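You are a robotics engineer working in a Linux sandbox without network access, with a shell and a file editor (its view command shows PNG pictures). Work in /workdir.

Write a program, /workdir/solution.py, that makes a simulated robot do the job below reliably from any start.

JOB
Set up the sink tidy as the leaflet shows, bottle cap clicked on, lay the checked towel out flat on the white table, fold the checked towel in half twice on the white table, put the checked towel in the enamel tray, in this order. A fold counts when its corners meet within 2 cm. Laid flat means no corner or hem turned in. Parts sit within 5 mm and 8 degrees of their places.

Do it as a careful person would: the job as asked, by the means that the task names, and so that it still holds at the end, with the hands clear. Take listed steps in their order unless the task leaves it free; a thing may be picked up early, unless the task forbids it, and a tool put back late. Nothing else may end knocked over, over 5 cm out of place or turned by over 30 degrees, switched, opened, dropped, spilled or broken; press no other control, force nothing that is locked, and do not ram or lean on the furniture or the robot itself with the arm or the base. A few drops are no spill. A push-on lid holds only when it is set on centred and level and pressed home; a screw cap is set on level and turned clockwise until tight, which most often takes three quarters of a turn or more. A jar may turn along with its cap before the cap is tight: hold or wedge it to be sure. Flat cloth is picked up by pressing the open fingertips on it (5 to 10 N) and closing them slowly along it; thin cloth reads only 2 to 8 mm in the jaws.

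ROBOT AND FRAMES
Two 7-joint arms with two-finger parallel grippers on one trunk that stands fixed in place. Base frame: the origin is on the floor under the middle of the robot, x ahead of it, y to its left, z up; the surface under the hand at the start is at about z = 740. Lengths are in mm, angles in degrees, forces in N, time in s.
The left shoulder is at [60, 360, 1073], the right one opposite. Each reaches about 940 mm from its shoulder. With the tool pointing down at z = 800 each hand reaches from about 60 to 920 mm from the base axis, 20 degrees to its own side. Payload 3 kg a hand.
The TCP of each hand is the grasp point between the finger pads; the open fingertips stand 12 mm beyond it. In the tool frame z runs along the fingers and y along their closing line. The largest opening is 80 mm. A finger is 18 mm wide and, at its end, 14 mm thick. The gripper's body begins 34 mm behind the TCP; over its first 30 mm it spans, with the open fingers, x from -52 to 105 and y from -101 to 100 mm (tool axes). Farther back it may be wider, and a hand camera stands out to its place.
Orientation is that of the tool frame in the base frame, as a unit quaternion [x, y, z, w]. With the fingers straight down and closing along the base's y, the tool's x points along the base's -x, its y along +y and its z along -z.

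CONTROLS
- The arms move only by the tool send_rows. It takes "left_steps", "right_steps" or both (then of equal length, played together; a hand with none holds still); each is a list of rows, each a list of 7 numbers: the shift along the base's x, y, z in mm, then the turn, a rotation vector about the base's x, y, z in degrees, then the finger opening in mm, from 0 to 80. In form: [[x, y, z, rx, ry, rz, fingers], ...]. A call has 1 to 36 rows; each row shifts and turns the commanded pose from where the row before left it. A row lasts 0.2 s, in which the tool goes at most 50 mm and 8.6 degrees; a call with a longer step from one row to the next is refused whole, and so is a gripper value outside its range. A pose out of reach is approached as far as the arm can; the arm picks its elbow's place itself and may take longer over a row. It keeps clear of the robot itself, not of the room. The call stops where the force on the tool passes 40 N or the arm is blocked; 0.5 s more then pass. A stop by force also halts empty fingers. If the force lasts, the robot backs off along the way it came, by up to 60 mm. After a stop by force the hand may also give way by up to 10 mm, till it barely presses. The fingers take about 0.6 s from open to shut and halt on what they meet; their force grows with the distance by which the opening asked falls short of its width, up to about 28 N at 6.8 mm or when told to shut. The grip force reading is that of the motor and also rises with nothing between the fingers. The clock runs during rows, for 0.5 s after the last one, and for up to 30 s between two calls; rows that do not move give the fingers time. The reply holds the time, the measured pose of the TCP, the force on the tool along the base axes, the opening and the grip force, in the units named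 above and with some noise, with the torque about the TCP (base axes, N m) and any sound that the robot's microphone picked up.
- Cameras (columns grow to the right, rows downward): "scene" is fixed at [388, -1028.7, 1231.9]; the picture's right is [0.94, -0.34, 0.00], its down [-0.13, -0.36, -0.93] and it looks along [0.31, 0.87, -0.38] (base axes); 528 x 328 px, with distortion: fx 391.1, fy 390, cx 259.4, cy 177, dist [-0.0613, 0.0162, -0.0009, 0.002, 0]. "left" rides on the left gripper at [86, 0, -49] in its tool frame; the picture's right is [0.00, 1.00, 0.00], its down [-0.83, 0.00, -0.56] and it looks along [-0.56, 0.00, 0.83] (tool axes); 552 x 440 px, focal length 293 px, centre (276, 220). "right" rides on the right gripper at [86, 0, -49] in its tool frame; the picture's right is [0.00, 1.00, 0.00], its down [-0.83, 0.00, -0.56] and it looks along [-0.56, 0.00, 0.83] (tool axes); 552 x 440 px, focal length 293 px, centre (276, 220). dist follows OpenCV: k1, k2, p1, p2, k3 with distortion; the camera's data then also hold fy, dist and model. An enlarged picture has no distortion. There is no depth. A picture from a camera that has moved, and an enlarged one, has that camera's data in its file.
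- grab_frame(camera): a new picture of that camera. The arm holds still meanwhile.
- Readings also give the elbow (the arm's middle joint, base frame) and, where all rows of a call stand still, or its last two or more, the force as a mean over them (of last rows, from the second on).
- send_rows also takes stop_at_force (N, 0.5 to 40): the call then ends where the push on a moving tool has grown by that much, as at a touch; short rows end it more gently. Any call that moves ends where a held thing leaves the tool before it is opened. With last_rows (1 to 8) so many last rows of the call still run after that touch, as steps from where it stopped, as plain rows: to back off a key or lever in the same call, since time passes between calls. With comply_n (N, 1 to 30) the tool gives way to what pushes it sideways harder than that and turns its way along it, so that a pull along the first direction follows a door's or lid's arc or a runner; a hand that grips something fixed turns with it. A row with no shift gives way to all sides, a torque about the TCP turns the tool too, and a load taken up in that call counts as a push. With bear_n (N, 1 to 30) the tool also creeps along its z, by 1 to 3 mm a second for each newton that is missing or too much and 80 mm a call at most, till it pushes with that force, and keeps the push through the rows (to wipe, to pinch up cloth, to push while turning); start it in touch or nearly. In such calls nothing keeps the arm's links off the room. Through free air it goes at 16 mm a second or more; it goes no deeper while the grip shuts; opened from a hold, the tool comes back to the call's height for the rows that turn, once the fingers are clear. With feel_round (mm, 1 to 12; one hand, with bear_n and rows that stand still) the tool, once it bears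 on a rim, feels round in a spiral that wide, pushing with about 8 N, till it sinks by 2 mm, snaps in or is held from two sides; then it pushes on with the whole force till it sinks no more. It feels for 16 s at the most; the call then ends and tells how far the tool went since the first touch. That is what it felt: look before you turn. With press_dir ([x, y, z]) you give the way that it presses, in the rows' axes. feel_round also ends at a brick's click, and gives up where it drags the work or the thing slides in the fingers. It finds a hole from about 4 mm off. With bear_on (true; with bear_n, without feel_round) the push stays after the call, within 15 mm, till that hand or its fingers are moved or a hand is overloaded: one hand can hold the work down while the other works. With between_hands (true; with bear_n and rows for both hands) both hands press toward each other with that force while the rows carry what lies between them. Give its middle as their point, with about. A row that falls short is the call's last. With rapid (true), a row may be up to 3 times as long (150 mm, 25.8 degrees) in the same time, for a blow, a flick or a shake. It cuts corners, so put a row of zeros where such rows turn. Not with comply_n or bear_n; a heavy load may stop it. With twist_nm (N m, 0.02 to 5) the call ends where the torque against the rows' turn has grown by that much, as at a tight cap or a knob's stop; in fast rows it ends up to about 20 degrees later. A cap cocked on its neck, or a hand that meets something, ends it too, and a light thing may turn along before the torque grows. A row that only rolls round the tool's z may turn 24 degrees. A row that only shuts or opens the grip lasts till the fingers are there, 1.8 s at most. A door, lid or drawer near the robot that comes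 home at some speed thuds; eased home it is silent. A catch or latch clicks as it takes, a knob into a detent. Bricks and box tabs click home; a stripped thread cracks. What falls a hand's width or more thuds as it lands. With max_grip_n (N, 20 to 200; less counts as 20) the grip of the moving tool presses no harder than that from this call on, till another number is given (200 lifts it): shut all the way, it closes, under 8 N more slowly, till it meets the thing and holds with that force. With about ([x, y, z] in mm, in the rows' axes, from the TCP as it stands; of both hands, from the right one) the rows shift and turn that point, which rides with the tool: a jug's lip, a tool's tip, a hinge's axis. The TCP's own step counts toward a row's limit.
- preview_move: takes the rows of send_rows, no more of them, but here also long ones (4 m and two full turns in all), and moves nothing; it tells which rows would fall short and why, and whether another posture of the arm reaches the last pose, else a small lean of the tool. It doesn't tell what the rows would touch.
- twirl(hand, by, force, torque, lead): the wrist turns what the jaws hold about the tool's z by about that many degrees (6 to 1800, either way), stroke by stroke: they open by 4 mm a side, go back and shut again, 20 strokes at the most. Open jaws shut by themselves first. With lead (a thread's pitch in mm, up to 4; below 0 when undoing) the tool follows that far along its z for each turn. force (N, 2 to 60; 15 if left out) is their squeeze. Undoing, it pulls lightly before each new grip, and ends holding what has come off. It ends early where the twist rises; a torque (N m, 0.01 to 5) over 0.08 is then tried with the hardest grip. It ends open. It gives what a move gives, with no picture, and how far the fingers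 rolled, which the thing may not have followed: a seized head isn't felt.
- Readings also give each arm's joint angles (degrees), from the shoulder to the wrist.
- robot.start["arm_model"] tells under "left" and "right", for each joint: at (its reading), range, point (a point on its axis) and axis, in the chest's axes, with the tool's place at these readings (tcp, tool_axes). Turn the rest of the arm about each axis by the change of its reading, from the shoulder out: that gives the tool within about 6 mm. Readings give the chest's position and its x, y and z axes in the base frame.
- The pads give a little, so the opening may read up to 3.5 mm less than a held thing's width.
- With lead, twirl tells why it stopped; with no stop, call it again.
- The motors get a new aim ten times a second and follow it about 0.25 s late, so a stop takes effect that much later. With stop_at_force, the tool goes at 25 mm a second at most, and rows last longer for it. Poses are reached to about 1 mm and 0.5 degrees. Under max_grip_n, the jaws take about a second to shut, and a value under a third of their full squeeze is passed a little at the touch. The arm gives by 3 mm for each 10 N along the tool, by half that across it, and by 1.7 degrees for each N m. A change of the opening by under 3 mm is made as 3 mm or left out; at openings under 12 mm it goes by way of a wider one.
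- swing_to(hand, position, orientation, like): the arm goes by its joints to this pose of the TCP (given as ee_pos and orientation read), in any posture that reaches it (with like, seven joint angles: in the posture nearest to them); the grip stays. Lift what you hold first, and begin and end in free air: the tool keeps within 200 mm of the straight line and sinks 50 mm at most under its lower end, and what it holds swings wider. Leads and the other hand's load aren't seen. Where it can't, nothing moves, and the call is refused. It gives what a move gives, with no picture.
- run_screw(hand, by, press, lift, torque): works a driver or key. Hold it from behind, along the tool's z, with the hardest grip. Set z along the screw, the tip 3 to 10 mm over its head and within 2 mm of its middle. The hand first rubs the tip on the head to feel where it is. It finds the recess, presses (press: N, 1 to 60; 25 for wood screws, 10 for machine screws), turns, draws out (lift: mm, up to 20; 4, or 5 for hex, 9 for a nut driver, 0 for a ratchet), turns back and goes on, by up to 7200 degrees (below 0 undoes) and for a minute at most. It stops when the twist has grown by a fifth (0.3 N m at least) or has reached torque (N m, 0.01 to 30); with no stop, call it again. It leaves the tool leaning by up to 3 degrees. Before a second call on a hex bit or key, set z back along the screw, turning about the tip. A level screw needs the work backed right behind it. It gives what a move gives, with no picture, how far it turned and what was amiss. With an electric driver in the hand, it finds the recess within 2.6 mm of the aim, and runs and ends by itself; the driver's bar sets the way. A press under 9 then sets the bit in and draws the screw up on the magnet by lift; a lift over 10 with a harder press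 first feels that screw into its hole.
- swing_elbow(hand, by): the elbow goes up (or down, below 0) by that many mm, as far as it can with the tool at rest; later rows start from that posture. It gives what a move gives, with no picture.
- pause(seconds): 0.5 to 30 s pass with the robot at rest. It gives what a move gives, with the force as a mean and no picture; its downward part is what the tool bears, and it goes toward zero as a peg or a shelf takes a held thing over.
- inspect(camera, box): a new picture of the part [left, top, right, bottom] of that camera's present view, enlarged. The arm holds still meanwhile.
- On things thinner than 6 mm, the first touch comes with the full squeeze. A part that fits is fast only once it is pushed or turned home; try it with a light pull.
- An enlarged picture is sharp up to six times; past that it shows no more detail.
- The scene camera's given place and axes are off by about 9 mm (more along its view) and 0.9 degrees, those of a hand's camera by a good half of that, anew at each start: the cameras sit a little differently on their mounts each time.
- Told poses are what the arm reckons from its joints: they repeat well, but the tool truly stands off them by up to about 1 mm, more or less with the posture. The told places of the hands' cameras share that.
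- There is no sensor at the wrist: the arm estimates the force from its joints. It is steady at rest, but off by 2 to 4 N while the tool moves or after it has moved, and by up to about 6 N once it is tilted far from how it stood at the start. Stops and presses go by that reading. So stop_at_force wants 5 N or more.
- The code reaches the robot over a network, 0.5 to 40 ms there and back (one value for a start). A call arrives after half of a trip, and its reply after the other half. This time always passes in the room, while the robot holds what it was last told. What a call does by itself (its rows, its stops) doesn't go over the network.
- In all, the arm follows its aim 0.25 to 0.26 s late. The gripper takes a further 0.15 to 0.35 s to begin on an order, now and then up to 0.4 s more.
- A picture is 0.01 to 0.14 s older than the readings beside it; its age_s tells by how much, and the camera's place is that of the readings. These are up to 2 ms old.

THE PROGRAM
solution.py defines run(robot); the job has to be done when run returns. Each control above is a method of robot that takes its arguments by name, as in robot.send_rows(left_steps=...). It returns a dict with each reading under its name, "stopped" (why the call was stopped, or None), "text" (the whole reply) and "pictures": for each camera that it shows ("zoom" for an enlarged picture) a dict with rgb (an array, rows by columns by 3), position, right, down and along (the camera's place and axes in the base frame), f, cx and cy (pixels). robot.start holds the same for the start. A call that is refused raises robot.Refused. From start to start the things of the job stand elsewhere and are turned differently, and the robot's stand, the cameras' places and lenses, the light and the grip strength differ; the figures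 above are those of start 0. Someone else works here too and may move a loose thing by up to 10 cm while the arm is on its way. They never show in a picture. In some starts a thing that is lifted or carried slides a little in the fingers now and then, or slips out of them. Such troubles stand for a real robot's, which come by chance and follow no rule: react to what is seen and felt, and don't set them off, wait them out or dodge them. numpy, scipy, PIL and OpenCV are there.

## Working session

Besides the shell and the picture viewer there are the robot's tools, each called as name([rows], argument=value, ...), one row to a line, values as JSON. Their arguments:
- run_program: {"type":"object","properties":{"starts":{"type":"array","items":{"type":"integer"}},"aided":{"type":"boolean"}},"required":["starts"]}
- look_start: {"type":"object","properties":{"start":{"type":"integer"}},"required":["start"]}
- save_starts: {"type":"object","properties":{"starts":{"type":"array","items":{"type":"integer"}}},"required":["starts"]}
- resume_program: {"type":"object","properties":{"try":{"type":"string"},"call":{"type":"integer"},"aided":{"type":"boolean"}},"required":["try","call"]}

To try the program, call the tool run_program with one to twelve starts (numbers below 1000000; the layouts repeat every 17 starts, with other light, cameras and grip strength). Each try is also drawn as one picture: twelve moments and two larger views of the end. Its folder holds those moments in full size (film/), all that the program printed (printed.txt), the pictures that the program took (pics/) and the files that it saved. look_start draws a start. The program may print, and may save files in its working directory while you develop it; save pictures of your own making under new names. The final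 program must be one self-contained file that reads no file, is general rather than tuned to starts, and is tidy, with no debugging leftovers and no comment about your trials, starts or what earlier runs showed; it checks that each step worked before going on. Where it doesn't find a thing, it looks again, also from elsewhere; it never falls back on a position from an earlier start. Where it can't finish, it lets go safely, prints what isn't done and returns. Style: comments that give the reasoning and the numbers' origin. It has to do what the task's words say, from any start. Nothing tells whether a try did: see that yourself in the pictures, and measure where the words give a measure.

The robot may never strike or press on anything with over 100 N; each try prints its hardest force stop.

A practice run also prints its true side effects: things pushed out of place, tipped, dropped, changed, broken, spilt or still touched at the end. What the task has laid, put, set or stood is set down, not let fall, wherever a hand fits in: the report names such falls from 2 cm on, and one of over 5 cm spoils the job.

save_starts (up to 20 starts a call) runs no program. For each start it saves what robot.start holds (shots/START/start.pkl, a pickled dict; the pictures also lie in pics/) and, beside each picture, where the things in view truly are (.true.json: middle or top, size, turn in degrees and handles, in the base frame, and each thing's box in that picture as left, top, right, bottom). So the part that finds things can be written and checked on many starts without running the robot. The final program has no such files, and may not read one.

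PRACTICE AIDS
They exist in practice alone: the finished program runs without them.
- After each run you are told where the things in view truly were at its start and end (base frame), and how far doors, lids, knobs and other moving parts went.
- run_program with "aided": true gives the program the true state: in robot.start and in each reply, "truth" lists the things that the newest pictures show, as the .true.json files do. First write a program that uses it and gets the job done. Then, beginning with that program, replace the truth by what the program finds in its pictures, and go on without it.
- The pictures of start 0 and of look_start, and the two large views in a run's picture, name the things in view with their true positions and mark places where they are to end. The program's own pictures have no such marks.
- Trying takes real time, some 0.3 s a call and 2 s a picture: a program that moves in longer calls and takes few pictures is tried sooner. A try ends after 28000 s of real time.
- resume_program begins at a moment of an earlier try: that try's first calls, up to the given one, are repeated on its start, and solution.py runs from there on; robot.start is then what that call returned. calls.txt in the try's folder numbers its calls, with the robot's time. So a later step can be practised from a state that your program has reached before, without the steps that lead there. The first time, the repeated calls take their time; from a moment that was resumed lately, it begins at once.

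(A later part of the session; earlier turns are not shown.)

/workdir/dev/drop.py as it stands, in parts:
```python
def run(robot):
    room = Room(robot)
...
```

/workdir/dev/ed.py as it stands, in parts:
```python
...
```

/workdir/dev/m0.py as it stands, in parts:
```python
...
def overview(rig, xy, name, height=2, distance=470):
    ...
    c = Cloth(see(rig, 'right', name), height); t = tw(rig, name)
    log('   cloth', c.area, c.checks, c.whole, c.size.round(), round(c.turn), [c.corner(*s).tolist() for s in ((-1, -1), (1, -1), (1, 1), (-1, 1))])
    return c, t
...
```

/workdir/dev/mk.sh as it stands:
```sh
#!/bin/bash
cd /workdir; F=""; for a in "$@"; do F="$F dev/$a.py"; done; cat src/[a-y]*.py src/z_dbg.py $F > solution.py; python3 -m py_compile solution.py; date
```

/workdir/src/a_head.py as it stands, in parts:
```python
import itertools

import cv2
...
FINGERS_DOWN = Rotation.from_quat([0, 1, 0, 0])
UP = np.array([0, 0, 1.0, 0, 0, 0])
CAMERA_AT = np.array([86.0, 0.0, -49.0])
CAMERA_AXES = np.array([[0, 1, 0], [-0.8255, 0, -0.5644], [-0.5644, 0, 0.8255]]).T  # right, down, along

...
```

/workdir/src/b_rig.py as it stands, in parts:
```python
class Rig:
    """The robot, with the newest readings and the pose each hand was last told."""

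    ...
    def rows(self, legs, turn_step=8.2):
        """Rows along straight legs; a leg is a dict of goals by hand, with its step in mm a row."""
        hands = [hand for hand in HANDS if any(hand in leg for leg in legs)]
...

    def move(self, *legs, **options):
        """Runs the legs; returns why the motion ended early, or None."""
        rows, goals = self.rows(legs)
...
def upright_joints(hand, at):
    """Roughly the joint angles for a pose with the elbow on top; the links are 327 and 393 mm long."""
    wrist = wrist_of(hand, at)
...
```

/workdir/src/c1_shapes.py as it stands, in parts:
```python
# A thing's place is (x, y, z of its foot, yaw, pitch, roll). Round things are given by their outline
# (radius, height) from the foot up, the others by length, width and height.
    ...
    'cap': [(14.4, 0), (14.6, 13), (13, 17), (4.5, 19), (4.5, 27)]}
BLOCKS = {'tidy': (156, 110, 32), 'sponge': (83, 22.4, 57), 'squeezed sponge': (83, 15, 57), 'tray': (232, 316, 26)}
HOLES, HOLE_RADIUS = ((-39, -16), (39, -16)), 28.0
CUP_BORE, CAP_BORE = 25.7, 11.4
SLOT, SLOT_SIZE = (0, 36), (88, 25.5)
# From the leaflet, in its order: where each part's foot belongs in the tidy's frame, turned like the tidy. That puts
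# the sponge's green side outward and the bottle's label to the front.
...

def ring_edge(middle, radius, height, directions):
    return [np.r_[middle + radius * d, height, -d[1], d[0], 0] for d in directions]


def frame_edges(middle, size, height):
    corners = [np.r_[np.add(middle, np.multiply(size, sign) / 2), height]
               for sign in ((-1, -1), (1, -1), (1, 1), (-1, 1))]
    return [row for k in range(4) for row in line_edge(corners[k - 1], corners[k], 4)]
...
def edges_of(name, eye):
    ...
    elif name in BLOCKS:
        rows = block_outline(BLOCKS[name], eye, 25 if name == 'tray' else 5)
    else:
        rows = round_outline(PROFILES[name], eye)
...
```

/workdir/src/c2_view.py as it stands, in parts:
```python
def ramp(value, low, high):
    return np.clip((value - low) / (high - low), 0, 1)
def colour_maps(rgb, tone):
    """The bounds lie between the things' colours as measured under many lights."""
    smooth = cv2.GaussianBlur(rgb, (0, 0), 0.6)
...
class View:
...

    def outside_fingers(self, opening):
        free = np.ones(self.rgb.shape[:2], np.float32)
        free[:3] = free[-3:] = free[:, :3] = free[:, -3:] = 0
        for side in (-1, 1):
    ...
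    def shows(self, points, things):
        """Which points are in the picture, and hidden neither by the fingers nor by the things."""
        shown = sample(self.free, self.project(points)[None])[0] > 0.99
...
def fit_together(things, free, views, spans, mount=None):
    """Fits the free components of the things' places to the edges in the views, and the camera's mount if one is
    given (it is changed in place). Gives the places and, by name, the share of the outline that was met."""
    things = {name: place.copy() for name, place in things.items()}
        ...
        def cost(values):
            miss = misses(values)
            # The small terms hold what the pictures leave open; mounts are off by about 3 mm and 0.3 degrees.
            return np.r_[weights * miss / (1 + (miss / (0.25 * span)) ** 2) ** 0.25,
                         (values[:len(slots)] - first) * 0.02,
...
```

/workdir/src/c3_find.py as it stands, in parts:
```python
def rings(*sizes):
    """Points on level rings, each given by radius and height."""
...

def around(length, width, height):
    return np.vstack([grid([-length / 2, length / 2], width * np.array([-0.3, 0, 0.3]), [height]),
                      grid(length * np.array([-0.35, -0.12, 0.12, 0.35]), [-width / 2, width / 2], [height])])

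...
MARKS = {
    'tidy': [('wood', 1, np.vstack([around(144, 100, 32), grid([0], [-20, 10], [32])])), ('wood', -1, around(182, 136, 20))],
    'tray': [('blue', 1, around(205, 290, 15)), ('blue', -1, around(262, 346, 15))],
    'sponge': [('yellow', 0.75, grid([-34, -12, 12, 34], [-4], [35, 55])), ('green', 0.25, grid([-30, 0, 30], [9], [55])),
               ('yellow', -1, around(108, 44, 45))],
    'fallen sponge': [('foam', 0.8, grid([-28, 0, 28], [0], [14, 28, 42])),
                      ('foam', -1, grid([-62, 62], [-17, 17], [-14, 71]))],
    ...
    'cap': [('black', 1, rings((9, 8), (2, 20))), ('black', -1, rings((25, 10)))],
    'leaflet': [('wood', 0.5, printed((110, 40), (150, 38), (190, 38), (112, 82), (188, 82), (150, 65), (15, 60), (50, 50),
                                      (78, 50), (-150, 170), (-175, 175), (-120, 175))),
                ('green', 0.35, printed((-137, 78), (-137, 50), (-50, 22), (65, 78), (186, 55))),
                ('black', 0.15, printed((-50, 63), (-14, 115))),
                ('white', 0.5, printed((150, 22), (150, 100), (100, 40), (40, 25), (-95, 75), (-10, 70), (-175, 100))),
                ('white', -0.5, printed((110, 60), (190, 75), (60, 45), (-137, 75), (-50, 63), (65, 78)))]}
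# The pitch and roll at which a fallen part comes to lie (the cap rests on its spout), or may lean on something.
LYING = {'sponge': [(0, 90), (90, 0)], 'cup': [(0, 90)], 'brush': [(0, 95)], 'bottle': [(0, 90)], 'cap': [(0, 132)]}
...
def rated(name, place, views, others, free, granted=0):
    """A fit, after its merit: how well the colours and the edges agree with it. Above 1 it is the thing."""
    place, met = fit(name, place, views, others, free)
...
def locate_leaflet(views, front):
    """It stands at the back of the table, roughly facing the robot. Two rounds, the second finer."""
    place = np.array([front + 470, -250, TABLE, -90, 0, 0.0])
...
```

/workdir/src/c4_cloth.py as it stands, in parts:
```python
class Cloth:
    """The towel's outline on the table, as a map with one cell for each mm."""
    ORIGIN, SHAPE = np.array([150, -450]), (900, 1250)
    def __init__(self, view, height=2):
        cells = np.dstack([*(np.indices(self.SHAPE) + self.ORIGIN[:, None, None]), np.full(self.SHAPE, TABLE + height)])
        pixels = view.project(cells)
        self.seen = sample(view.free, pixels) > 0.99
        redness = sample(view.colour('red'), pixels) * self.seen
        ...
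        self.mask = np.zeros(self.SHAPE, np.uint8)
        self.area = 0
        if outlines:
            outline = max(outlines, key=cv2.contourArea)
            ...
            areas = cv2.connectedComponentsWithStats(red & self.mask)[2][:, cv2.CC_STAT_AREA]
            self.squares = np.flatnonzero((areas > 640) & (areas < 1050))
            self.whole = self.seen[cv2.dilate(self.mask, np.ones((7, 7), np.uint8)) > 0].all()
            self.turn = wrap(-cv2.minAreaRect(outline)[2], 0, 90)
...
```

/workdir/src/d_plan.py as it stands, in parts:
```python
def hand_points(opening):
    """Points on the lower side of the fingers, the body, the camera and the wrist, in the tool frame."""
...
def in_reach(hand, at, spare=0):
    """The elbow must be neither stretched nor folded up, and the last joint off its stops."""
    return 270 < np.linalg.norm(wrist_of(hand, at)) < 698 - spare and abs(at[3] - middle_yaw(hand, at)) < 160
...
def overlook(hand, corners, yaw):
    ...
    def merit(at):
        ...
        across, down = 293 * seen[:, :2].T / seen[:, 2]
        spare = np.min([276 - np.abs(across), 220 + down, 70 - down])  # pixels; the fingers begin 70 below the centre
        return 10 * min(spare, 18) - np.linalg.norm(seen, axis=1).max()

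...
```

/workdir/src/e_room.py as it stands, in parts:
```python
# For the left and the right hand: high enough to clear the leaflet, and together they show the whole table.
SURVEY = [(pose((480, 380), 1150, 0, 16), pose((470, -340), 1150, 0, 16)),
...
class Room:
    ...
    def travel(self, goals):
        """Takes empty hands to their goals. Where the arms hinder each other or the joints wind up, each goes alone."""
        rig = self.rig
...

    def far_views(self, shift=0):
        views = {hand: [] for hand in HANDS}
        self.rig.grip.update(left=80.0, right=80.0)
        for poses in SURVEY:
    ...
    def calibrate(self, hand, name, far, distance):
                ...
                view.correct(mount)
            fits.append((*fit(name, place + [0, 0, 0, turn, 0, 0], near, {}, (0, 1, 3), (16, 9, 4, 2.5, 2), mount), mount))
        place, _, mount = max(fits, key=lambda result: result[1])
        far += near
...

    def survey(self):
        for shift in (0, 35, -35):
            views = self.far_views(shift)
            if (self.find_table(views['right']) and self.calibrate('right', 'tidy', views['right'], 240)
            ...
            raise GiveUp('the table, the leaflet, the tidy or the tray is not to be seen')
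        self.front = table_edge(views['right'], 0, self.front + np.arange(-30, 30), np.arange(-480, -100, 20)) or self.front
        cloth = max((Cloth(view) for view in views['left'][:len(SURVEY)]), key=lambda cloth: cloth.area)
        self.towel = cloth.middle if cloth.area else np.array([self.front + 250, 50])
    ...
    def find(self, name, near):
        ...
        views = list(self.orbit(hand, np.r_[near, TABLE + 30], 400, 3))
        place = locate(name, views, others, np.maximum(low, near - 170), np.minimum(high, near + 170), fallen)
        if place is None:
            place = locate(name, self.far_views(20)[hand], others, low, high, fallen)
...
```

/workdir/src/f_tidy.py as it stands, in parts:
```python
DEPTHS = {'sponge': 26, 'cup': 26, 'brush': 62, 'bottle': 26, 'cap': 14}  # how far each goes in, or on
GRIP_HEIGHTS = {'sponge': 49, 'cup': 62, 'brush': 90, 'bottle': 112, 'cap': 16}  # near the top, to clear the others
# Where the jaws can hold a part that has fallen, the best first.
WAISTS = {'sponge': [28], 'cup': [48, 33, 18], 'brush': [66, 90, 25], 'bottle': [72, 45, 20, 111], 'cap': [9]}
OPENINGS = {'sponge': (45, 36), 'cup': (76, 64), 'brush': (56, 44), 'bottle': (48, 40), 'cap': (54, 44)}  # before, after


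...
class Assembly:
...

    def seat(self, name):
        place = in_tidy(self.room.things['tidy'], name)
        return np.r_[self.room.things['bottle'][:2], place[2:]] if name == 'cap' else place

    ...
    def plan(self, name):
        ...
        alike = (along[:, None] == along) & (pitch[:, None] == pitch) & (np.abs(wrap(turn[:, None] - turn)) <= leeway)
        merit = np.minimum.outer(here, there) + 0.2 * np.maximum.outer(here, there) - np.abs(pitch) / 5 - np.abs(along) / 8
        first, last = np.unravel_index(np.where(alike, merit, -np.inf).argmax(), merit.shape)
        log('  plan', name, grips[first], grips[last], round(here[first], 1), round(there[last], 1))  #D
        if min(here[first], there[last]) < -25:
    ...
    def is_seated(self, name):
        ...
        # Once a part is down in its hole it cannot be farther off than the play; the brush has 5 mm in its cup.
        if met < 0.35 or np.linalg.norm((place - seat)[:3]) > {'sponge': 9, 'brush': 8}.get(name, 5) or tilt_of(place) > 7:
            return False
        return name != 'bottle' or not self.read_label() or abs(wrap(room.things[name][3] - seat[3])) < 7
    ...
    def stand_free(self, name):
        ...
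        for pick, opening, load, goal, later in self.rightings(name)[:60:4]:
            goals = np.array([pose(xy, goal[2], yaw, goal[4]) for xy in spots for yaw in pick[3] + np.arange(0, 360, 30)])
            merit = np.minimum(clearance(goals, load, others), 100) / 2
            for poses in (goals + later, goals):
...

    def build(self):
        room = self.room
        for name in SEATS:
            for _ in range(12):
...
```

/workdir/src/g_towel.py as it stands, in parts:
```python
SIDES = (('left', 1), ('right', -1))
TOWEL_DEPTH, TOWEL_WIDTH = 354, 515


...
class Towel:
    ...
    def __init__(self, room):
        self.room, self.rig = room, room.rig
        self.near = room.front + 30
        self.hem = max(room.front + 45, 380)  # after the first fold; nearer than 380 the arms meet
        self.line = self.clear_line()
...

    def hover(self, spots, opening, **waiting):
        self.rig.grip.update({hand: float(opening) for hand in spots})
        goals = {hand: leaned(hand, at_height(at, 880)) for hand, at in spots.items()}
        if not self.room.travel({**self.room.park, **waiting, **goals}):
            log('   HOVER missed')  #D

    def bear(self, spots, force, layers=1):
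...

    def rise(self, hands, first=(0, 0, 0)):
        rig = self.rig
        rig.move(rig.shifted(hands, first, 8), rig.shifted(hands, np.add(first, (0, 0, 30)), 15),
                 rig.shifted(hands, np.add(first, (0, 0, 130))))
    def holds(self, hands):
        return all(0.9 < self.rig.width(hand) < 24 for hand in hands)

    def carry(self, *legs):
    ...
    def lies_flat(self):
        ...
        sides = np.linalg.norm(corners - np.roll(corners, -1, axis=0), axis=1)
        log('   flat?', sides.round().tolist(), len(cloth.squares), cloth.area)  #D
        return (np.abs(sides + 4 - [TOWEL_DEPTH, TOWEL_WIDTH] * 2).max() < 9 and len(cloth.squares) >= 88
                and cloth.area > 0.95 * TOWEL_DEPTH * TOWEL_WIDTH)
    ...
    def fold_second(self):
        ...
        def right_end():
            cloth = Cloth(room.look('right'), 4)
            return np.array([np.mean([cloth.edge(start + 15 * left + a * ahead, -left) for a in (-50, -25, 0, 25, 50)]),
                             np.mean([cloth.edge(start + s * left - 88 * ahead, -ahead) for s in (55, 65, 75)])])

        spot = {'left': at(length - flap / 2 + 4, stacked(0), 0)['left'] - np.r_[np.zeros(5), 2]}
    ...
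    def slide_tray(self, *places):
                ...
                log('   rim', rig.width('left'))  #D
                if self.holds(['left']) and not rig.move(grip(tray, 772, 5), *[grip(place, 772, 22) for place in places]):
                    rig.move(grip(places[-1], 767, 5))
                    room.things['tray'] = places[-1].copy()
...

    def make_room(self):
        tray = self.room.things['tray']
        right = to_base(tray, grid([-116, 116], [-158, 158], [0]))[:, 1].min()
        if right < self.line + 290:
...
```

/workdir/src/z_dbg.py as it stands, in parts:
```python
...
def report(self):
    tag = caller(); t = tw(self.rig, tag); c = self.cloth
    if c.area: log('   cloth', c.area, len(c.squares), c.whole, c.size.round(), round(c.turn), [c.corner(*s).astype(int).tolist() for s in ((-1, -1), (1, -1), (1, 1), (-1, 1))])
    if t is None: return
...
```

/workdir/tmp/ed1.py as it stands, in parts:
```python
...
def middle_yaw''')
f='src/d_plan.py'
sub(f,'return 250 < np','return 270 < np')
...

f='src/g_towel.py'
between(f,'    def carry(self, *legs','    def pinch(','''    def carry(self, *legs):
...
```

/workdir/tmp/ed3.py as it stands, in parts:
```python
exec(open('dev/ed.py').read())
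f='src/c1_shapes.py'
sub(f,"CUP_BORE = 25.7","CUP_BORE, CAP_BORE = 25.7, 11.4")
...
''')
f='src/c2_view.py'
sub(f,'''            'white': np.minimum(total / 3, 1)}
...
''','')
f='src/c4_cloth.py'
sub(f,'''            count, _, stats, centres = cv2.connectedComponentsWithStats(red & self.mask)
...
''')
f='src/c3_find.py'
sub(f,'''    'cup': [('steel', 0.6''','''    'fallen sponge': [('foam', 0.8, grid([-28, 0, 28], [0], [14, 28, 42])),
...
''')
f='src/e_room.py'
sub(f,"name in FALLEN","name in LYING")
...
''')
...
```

```bash
cd /workdir; rm -rf src_bak3; cp -r src src_bak3; cat > dev/e55.py <<'EOF'
exec(open('dev/ed.py').read())
f='src/a_head.py'
sub(f,"import itertools\n",'''"""Sets up the sink tidy as its leaflet shows, lays the checked towel flat, folds it twice and puts it in the tray.

Everything is found with the two hand cameras. Colours tell roughly where a thing is; the outline of its known shape
is then fitted to the edges in several pictures, which gives its place to a fraction of a millimetre. The same fit
tells how each camera really sits on its hand.

The right hand puts the parts into the tidy and looks at each one afterward. A part that was moved or has slipped is
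sought anew, and stood up if it has fallen. Both hands spread the towel and make the first fold, with the table's
front edge to flatten it. The left hand makes the second fold and draws the towel into the tray, which is slid
alongside for that and then back to its place. After each step the towel is looked at and measured.

Lengths are in mm, angles in degrees and forces in N, in the base frame. The robot's sizes and limits come from its
description and its arm model; those of the things are measured. A hand's pose is (x, y, z, yaw, pitch, roll), counted
from fingers that point straight down and close along y.
"""
import itertools
''')
sub(f,"UP = np.array([0, 0, 1.0, 0, 0, 0])\nCAMERA_AT = np.array([86.0, 0.0, -49.0])\n","UP = np.array([0, 0, 1.0, 0, 0, 0])  # added to a pose or a place\nCAMERA_AT = np.array([86.0, 0.0, -49.0])  # in the tool frame\n")

f='src/b_rig.py'
sub(f,"class Rig:","# ---- Moving the robot ----\n\nclass Rig:")
sub(f,'''"""Rows along straight legs; a leg is a dict of goals by hand, with its step in mm a row."""''','''"""Rows along straight legs; a leg is a dict of goals by hand, with its step in mm a row. The usual steps stay
        just inside a row's limits of 50 mm and 8.6 degrees."""''')
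sub(f,'''"""Runs the legs; returns why the motion ended early, or None."""''','''"""Runs the legs, 36 rows to a call; returns why the motion ended early, or None. A hand that has come within
        a few mm of its goal is counted as there, so that the readings' small errors do not add up."""''')
sub(f,'''"""Roughly the joint angles for a pose with the elbow on top; the links are 327 and 393 mm long."""''','''"""Roughly the joint angles for a pose with the elbow on top. By the arm model the links are 327 and 393 mm long,
    and their cranks add 14.6 and 26.8 degrees to the readings."""''')

f='src/c1_shapes.py'
sub(f,"# A thing's place is","# ---- The things' shapes ----\n\n# A thing's place is")
sub(f,"BLOCKS = {'tidy': (156, 110, 32), 'sponge': (83, 22.4, 57), 'squeezed sponge': (83, 15, 57), 'tray': (232, 316, 26)}\nHOLES, HOLE_RADIUS = ((-39, -16), (39, -16)), 28.0\nCUP_BORE, CAP_BORE = 25.7, 11.4\nSLOT, SLOT_SIZE = (0, 36), (88, 25.5)\n",
"BLOCKS = {'tidy': (156, 110, 32), 'sponge': (83, 22.4, 57), 'tray': (232, 316, 26)}\nCUP_BORE, CAP_BORE = 25.7, 11.4  # radii\n# The openings in the tidy's top, from its middle.\nHOLES, HOLE_RADIUS = ((-39, -16), (39, -16)), 28.0\nSLOT, SLOT_SIZE = (0, 36), (88, 25.5)\n")
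sub(f,'''def ring_edge(middle, radius, height, directions):
''','''def ring_edge(middle, radius, height, directions):
    """The same along a level ring."""
''')
sub(f,'''def frame_edges(middle, size, height):
''','''def frame_edges(middle, size, height):
    """The same round a level rectangle."""
''')
sub(f,"        rows = block_outline(BLOCKS[name], eye, 25 if name == 'tray' else 5)\n","        rows = block_outline(BLOCKS[name], eye, 25 if name == 'tray' else 5)  # the tray's corners are rounded\n")

f='src/c2_view.py'
sub(f,"def ramp(","# ---- Pictures, and fitting shapes to them ----\n\ndef ramp(")
sub(f,'''"""The bounds lie between the things' colours as measured under many lights."""''','''"""The brightest third of a picture is the white table, which cancels the light's strength and cast. The bounds
    lie midway between the things' measured colours. Brushed steel is grey like a shadow, but has a grain."""''')
sub(f,'''    def outside_fingers(self, opening):
''','''    def outside_fingers(self, opening):
        """A map that is 1 where the hand's own fingers do not cover the picture."""
''')
sub(f,'''        """Which points are in the picture, and hidden neither by the fingers nor by the things."""''','''        """Which points are in the picture, and hidden neither by the fingers nor by the things, each of which is
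        given with the margin by which a line of sight has to miss it."""''')
sub(f,'''given (it is changed in place). Gives the places and, by name, the share of the outline that was met."""''','''given (it is changed in place). Each span, in pixels, is one round of matching and fitting. Gives the places and,
    by name, the share of the outline that was met."""''')
sub(f,"            # The small terms hold what the pictures leave open; mounts are off by about 3 mm and 0.3 degrees.\n","            # Stray matches count for little. The small terms hold what the pictures leave open: along each axis, a\n            # mount is off by about 3 mm and 0.3 degrees.\n")

f='src/c3_find.py'
sub(f,"def rings(*sizes):","# ---- Finding the things ----\n\ndef rings(*sizes):")
sub(f,'''def around(length, width, height):
''','''def around(length, width, height):
    """Points round a level rectangle."""
''')
between(f,"    'tidy': [('wood', 1,","    'tray': [('blue'","""    'tidy': [('wood', 1, np.vstack([around(144, 100, 32), grid([0], [-20, 10], [32])])),
             ('wood', -1, around(182, 136, 20))],
""")
between(f,"    'sponge': [('yellow', 0.75","    'fallen sponge'","""    'sponge': [('yellow', 0.75, grid([-34, -12, 12, 34], [-4], [35, 55])),
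               ('green', 0.25, grid([-30, 0, 30], [9], [55])), ('yellow', -1, around(108, 44, 45))],
""")
between(f,"    'leaflet': [('wood', 0.5","# The pitch and roll","""    'leaflet': [('wood', 0.5, printed((110, 40), (150, 38), (190, 38), (112, 82), (188, 82), (150, 65), (15, 60),
                                      (50, 50), (78, 50), (-150, 170), (-175, 175), (-120, 175))),
                ('green', 0.35, printed((-137, 78), (-137, 50), (-50, 22), (65, 78), (186, 55))),
                ('black', 0.15, printed((-50, 63), (-14, 115))),
                ('white', 0.5, printed((150, 22), (150, 100), (100, 40), (40, 25), (-95, 75), (-10, 70), (-175, 100))),
                ('white', -0.5, printed((110, 60), (190, 75), (60, 45), (-137, 75), (-50, 63), (65, 78)))]}
""")
sub(f,'''"""A fit, after its merit: how well the colours and the edges agree with it. Above 1 it is the thing."""''','''"""A fit, after its merit: how well the colours and the edges agree with it, each from 0 to 1. Above 1 it is the
    thing. Granted is the least that the colours count for."""''')
sub(f,'''"""It stands at the back of the table, roughly facing the robot. Two rounds, the second finer."""''','''"""It stands at the back of the table, roughly facing the robot, and is needed only to keep clear of it. Two
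    rounds, the second finer."""''')

f='src/c4_cloth.py'
sub(f,"class Cloth:","# ---- Seeing the towel ----\n\nclass Cloth:")
sub(f,'''"""The towel's outline on the table, as a map with one cell for each mm."""''','''"""The towel as it lies at about that height over the table, as a map with one cell for each mm. It tells the
    outline, the size along and across its sides, how many checks show, and whether all of it was in the picture."""''')
sub(f,"        cells = np.dstack([*(np.indices(self.SHAPE) + self.ORIGIN[:, None, None]), np.full(self.SHAPE, TABLE + height)])\n        pixels = view.project(cells)\n","        plan = np.indices(self.SHAPE) + self.ORIGIN[:, None, None]\n        pixels = view.project(np.dstack([*plan, np.full(self.SHAPE, TABLE + height)]))\n")
sub(f,"            self.squares = np.flatnonzero((areas > 640) & (areas < 1050))\n","            self.checks = np.count_nonzero((areas > 640) & (areas < 1050))  # a whole one is 29 mm square\n")
sub(f,"        self.area = 0\n","        self.area = 0\n")

f='src/d_plan.py'
sub(f,"def hand_points(opening):","# ---- Where a hand can go ----\n\ndef hand_points(opening):")
sub(f,'''"""The elbow must be neither stretched nor folded up, and the last joint off its stops."""''','''"""The elbow must be neither stretched (at 720 mm) nor folded up, and the last joint off its stops (at 164)."""''')
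sub(f,"        spare = np.min([276 - np.abs(across), 220 + down, 70 - down])  # pixels; the fingers begin 70 below the centre\n","        spare = np.min([276 - np.abs(across), 220 + down, 70 - down])  # the fingers begin 70 pixels below the centre\n")

f='src/e_room.py'
sub(f,"# For the left and the right hand:","# ---- The table and what stands on it ----\n\n# For the left and the right hand:")
sub(f,'''        """Takes empty hands to their goals. Where the arms hinder each other or the joints wind up, each goes alone."""''','''        """Takes empty hands to their goals, and tells whether they arrived. Where the arms hinder each other or the
        joints wind up, each goes alone."""''')
sub(f,'''    def far_views(self, shift=0):
''','''    def far_views(self, shift=0):
        """Views of the whole table, by hand; with a shift they are taken from somewhere else."""
''')
sub(f,"            fits.append((*fit(name, place + [0, 0, 0, turn, 0, 0], near, {}, (0, 1, 3), (16, 9, 4, 2.5, 2), mount), mount))\n","            guess = place + [0, 0, 0, turn, 0, 0]\n            fits.append((*fit(name, guess, near, {}, (0, 1, 3), (16, 9, 4, 2.5, 2), mount), mount))\n")
sub(f,'''    def survey(self):
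''','''    def survey(self):
        """Finds the table's edges and all the things; the right camera is set by the tidy, the left by the tray."""
''')
sub(f,"        self.front = table_edge(views['right'], 0, self.front + np.arange(-30, 30), np.arange(-480, -100, 20)) or self.front\n","        across = self.front + np.arange(-30, 30)  # once more, now that the camera's place is known\n        self.front = table_edge(views['right'], 0, across, np.arange(-480, -100, 20)) or self.front\n")
sub(f,"        place = locate(name, views, others, np.maximum(low, near - 170), np.minimum(high, near + 170), fallen)\n","        # Someone may have moved it by 100 mm, and a part that falls may roll a little farther.\n        place = locate(name, views, others, np.maximum(low, near - 170), np.minimum(high, near + 170), fallen)\n")

f='src/f_tidy.py'
sub(f,"DEPTHS = {","# ---- The sink tidy ----\n\nDEPTHS = {")
sub(f,"OPENINGS = {'sponge': (45, 36), 'cup': (76, 64), 'brush': (56, 44), 'bottle': (48, 40), 'cap': (54, 44)}  # before, after\n","# The jaws' opening to take a part, some 12 mm clear on each side, and the smaller one to let it go among the others.\nOPENINGS = {'sponge': (45, 36), 'cup': (76, 64), 'brush': (56, 44), 'bottle': (48, 40), 'cap': (54, 44)}\n")
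sub(f,"# Where the jaws can hold a part that has fallen, the best first.","# How far from its foot the jaws can hold a part that has fallen, the best first.")
sub(f,'''    def seat(self, name):
''','''    def seat(self, name):
        """The part's place in the tidy. The cap goes where the bottle really stands, within the play of its hole."""
''')
sub(f,"        merit = np.minimum.outer(here, there) + 0.2 * np.maximum.outer(here, there) - np.abs(pitch) / 5 - np.abs(along) / 8\n","        merit = np.minimum.outer(here, there) + 0.2 * np.maximum.outer(here, there)\n        merit -= np.abs(pitch) / 5 + np.abs(along) / 8  # upright and in the middle is best\n")
sub(f,"        if met < 0.35 or np.linalg.norm((place - seat)[:3]) > {'sponge': 9, 'brush': 8}.get(name, 5) or tilt_of(place) > 7:\n","        off = np.linalg.norm((place - seat)[:3])\n        if met < 0.35 or off > {'sponge': 9, 'brush': 8}.get(name, 5) or tilt_of(place) > 7:\n")
sub(f,"            goals = np.array([pose(xy, goal[2], yaw, goal[4]) for xy in spots for yaw in pick[3] + np.arange(0, 360, 30)])\n","            goals = np.array([pose(xy, goal[2], pick[3] + turn, goal[4]) for xy in spots for turn in range(0, 360, 30)])\n")
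sub(f,'''    def build(self):
''','''    def build(self):
        """Part by part, in the leaflet's order. Whatever went wrong, the next round begins by finding the part."""
''')

f='src/g_towel.py'
sub(f,"SIDES = (('left', 1), ('right', -1))\nTOWEL_DEPTH, TOWEL_WIDTH = 354, 515\n","# ---- The towel ----\n\nSIDES = (('left', 1), ('right', -1))\nTOWEL_DEPTH, TOWEL_WIDTH = 354, 515  # as it lies flat\n")
sub(f,"len(cloth.squares) >= 88","cloth.checks >= 88")
sub(f,"log('   flat?', sides.round().tolist(), len(cloth.squares), cloth.area)","log('   flat?', sides.round().tolist(), cloth.checks, cloth.area)")
sub(f,"        self.near = room.front + 30\n","        self.near = room.front + 30  # x of its near hem when it lies flat\n")
sub(f,'''    def hover(self, spots, opening, **waiting):
''','''    def hover(self, spots, opening, **waiting):
        """Brings hands over their spots; a hand without one is parked, or waits where it is told."""
''')
sub(f,'''    def rise(self, hands, first=(0, 0, 0)):
''','''    def rise(self, hands, first=(0, 0, 0)):
        """Leaves the cloth, slowly at first so that it does not come along."""
''')
sub(f,"        return all(0.9 < self.rig.width(hand) < 24 for hand in hands)\n","        return all(0.9 < self.rig.width(hand) < 24 for hand in hands)  # thin cloth reads 2 mm at least\n")
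sub(f,"            return np.array([np.mean([cloth.edge(start + 15 * left + a * ahead, -left) for a in (-50, -25, 0, 25, 50)]),\n                             np.mean([cloth.edge(start + s * left - 88 * ahead, -ahead) for s in (55, 65, 75)])])\n",
"            end = [cloth.edge(start + 15 * left + a * ahead, -left) for a in (-50, -25, 0, 25, 50)]\n            hem = [cloth.edge(start + s * left - 88 * ahead, -ahead) for s in (55, 65, 75)]\n            return np.array([np.mean(end), np.mean(hem)])\n")
sub(f,"                if self.holds(['left']) and not rig.move(grip(tray, 772, 5), *[grip(place, 772, 22) for place in places]):\n","                way = [grip(place, 772, 22) for place in places]\n                if self.holds(['left']) and not rig.move(grip(tray, 772, 5), *way):\n")
sub(f,'''    def make_room(self):
''','''    def make_room(self):
        """The tray is slid aside if it stands where the flat towel is to lie."""
''')
sub('src/z_dbg.py',"len(c.squares)","c.checks")
sub('src/h_run.py',"def run(robot):","# ---- The job ----\n\ndef run(robot):")
EOF
python3 dev/e55.py; grep -n "squeezed sponge" src/*.py dev/drop.py
cat > dev/release.py <<'EOF'
import glob, re
parts = []
for f in sorted(glob.glob('/workdir/src/[a-y]*.py')):
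    lines = [l for l in open(f).read().split('\n') if not l.rstrip().endswith('#D')]
    parts.append('\n'.join(lines).strip('\n'))
s = '\n\n\n'.join(parts) + '\n'
s = re.sub(r'\n{4,}', '\n\n\n', s)
open('/workdir/solution.py', 'w').write(s)
EOF
python3 dev/release.py; python3 dev/undef.py; wc solution.py; grep -n "log(\|#D\|say(" solution.py; python3 -m pyflakes solution.py 2>&1 | head
```

```text
src/f_tidy.py:92:        return self.rig.width('right') > 8  # the squeezed sponge is the thinnest part, at 13 mm
 1803 12411 94924 solution.py
387:    warm, sunny = np.log((red + 0.04) / (green + 0.04)), np.log((green + 0.04) / (blue + 0.04))
412:        self.tone = np.log(cv2.GaussianBlur(self.rgb, (0, 0), 0.7) + 40)
python3.13: No module named pyflakesTraceback (most recent call last):
  File "/workdir/dev/undef.py", line 2, in <module>
    src=open(sys.argv[1] if len(sys.argv)>1 else 'solution.py').read(); t=ast.parse(src)
                                                                          ~~~~~~~~~^^^^^
    return compile(source, filename, mode, flags,
                   _feature_version=feature_version, optimize=optimize)
  File "<unknown>", line 1412
    def bear(self, spots, force, layers=1):
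IndentationError: expected an indented block after 'if' statement on line 1410
```

```bash
cd /workdir; cat > dev/e56.py <<'EOF'
exec(open('dev/ed.py').read())
f='src/g_towel.py'
sub(f,"""        if not self.room.travel({**self.room.park, **waiting, **goals}):
            log('   HOVER missed')  #D
""","""        self.room.travel({**self.room.park, **waiting, **goals})
        if any(np.abs(self.rig.aim[h] - g).max() > 12 for h, g in goals.items()): log('   HOVER missed')  #D
""")
EOF
python3 dev/e56.py; python3 dev/release.py; python3 dev/undef.py; cp solution.py tmp/release.py; dev/mk.sh; python3 dev/undef.py | head -4
```

```text
undefined set()
unused ['run', '__init__', '__init__', '__init__', '__init__', '__init__', '__init__'] []
unread attrs set()
self attrs unknown {'ORIGIN', 'SHAPE'}
long lines []
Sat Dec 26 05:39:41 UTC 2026
undefined set()
unused ['run', '__init__', '__init__', '__init__', '__init__', '__init__', '__init__'] []
unread attrs set()
self attrs unknown {'SHAPE', 'ORIGIN'}
```

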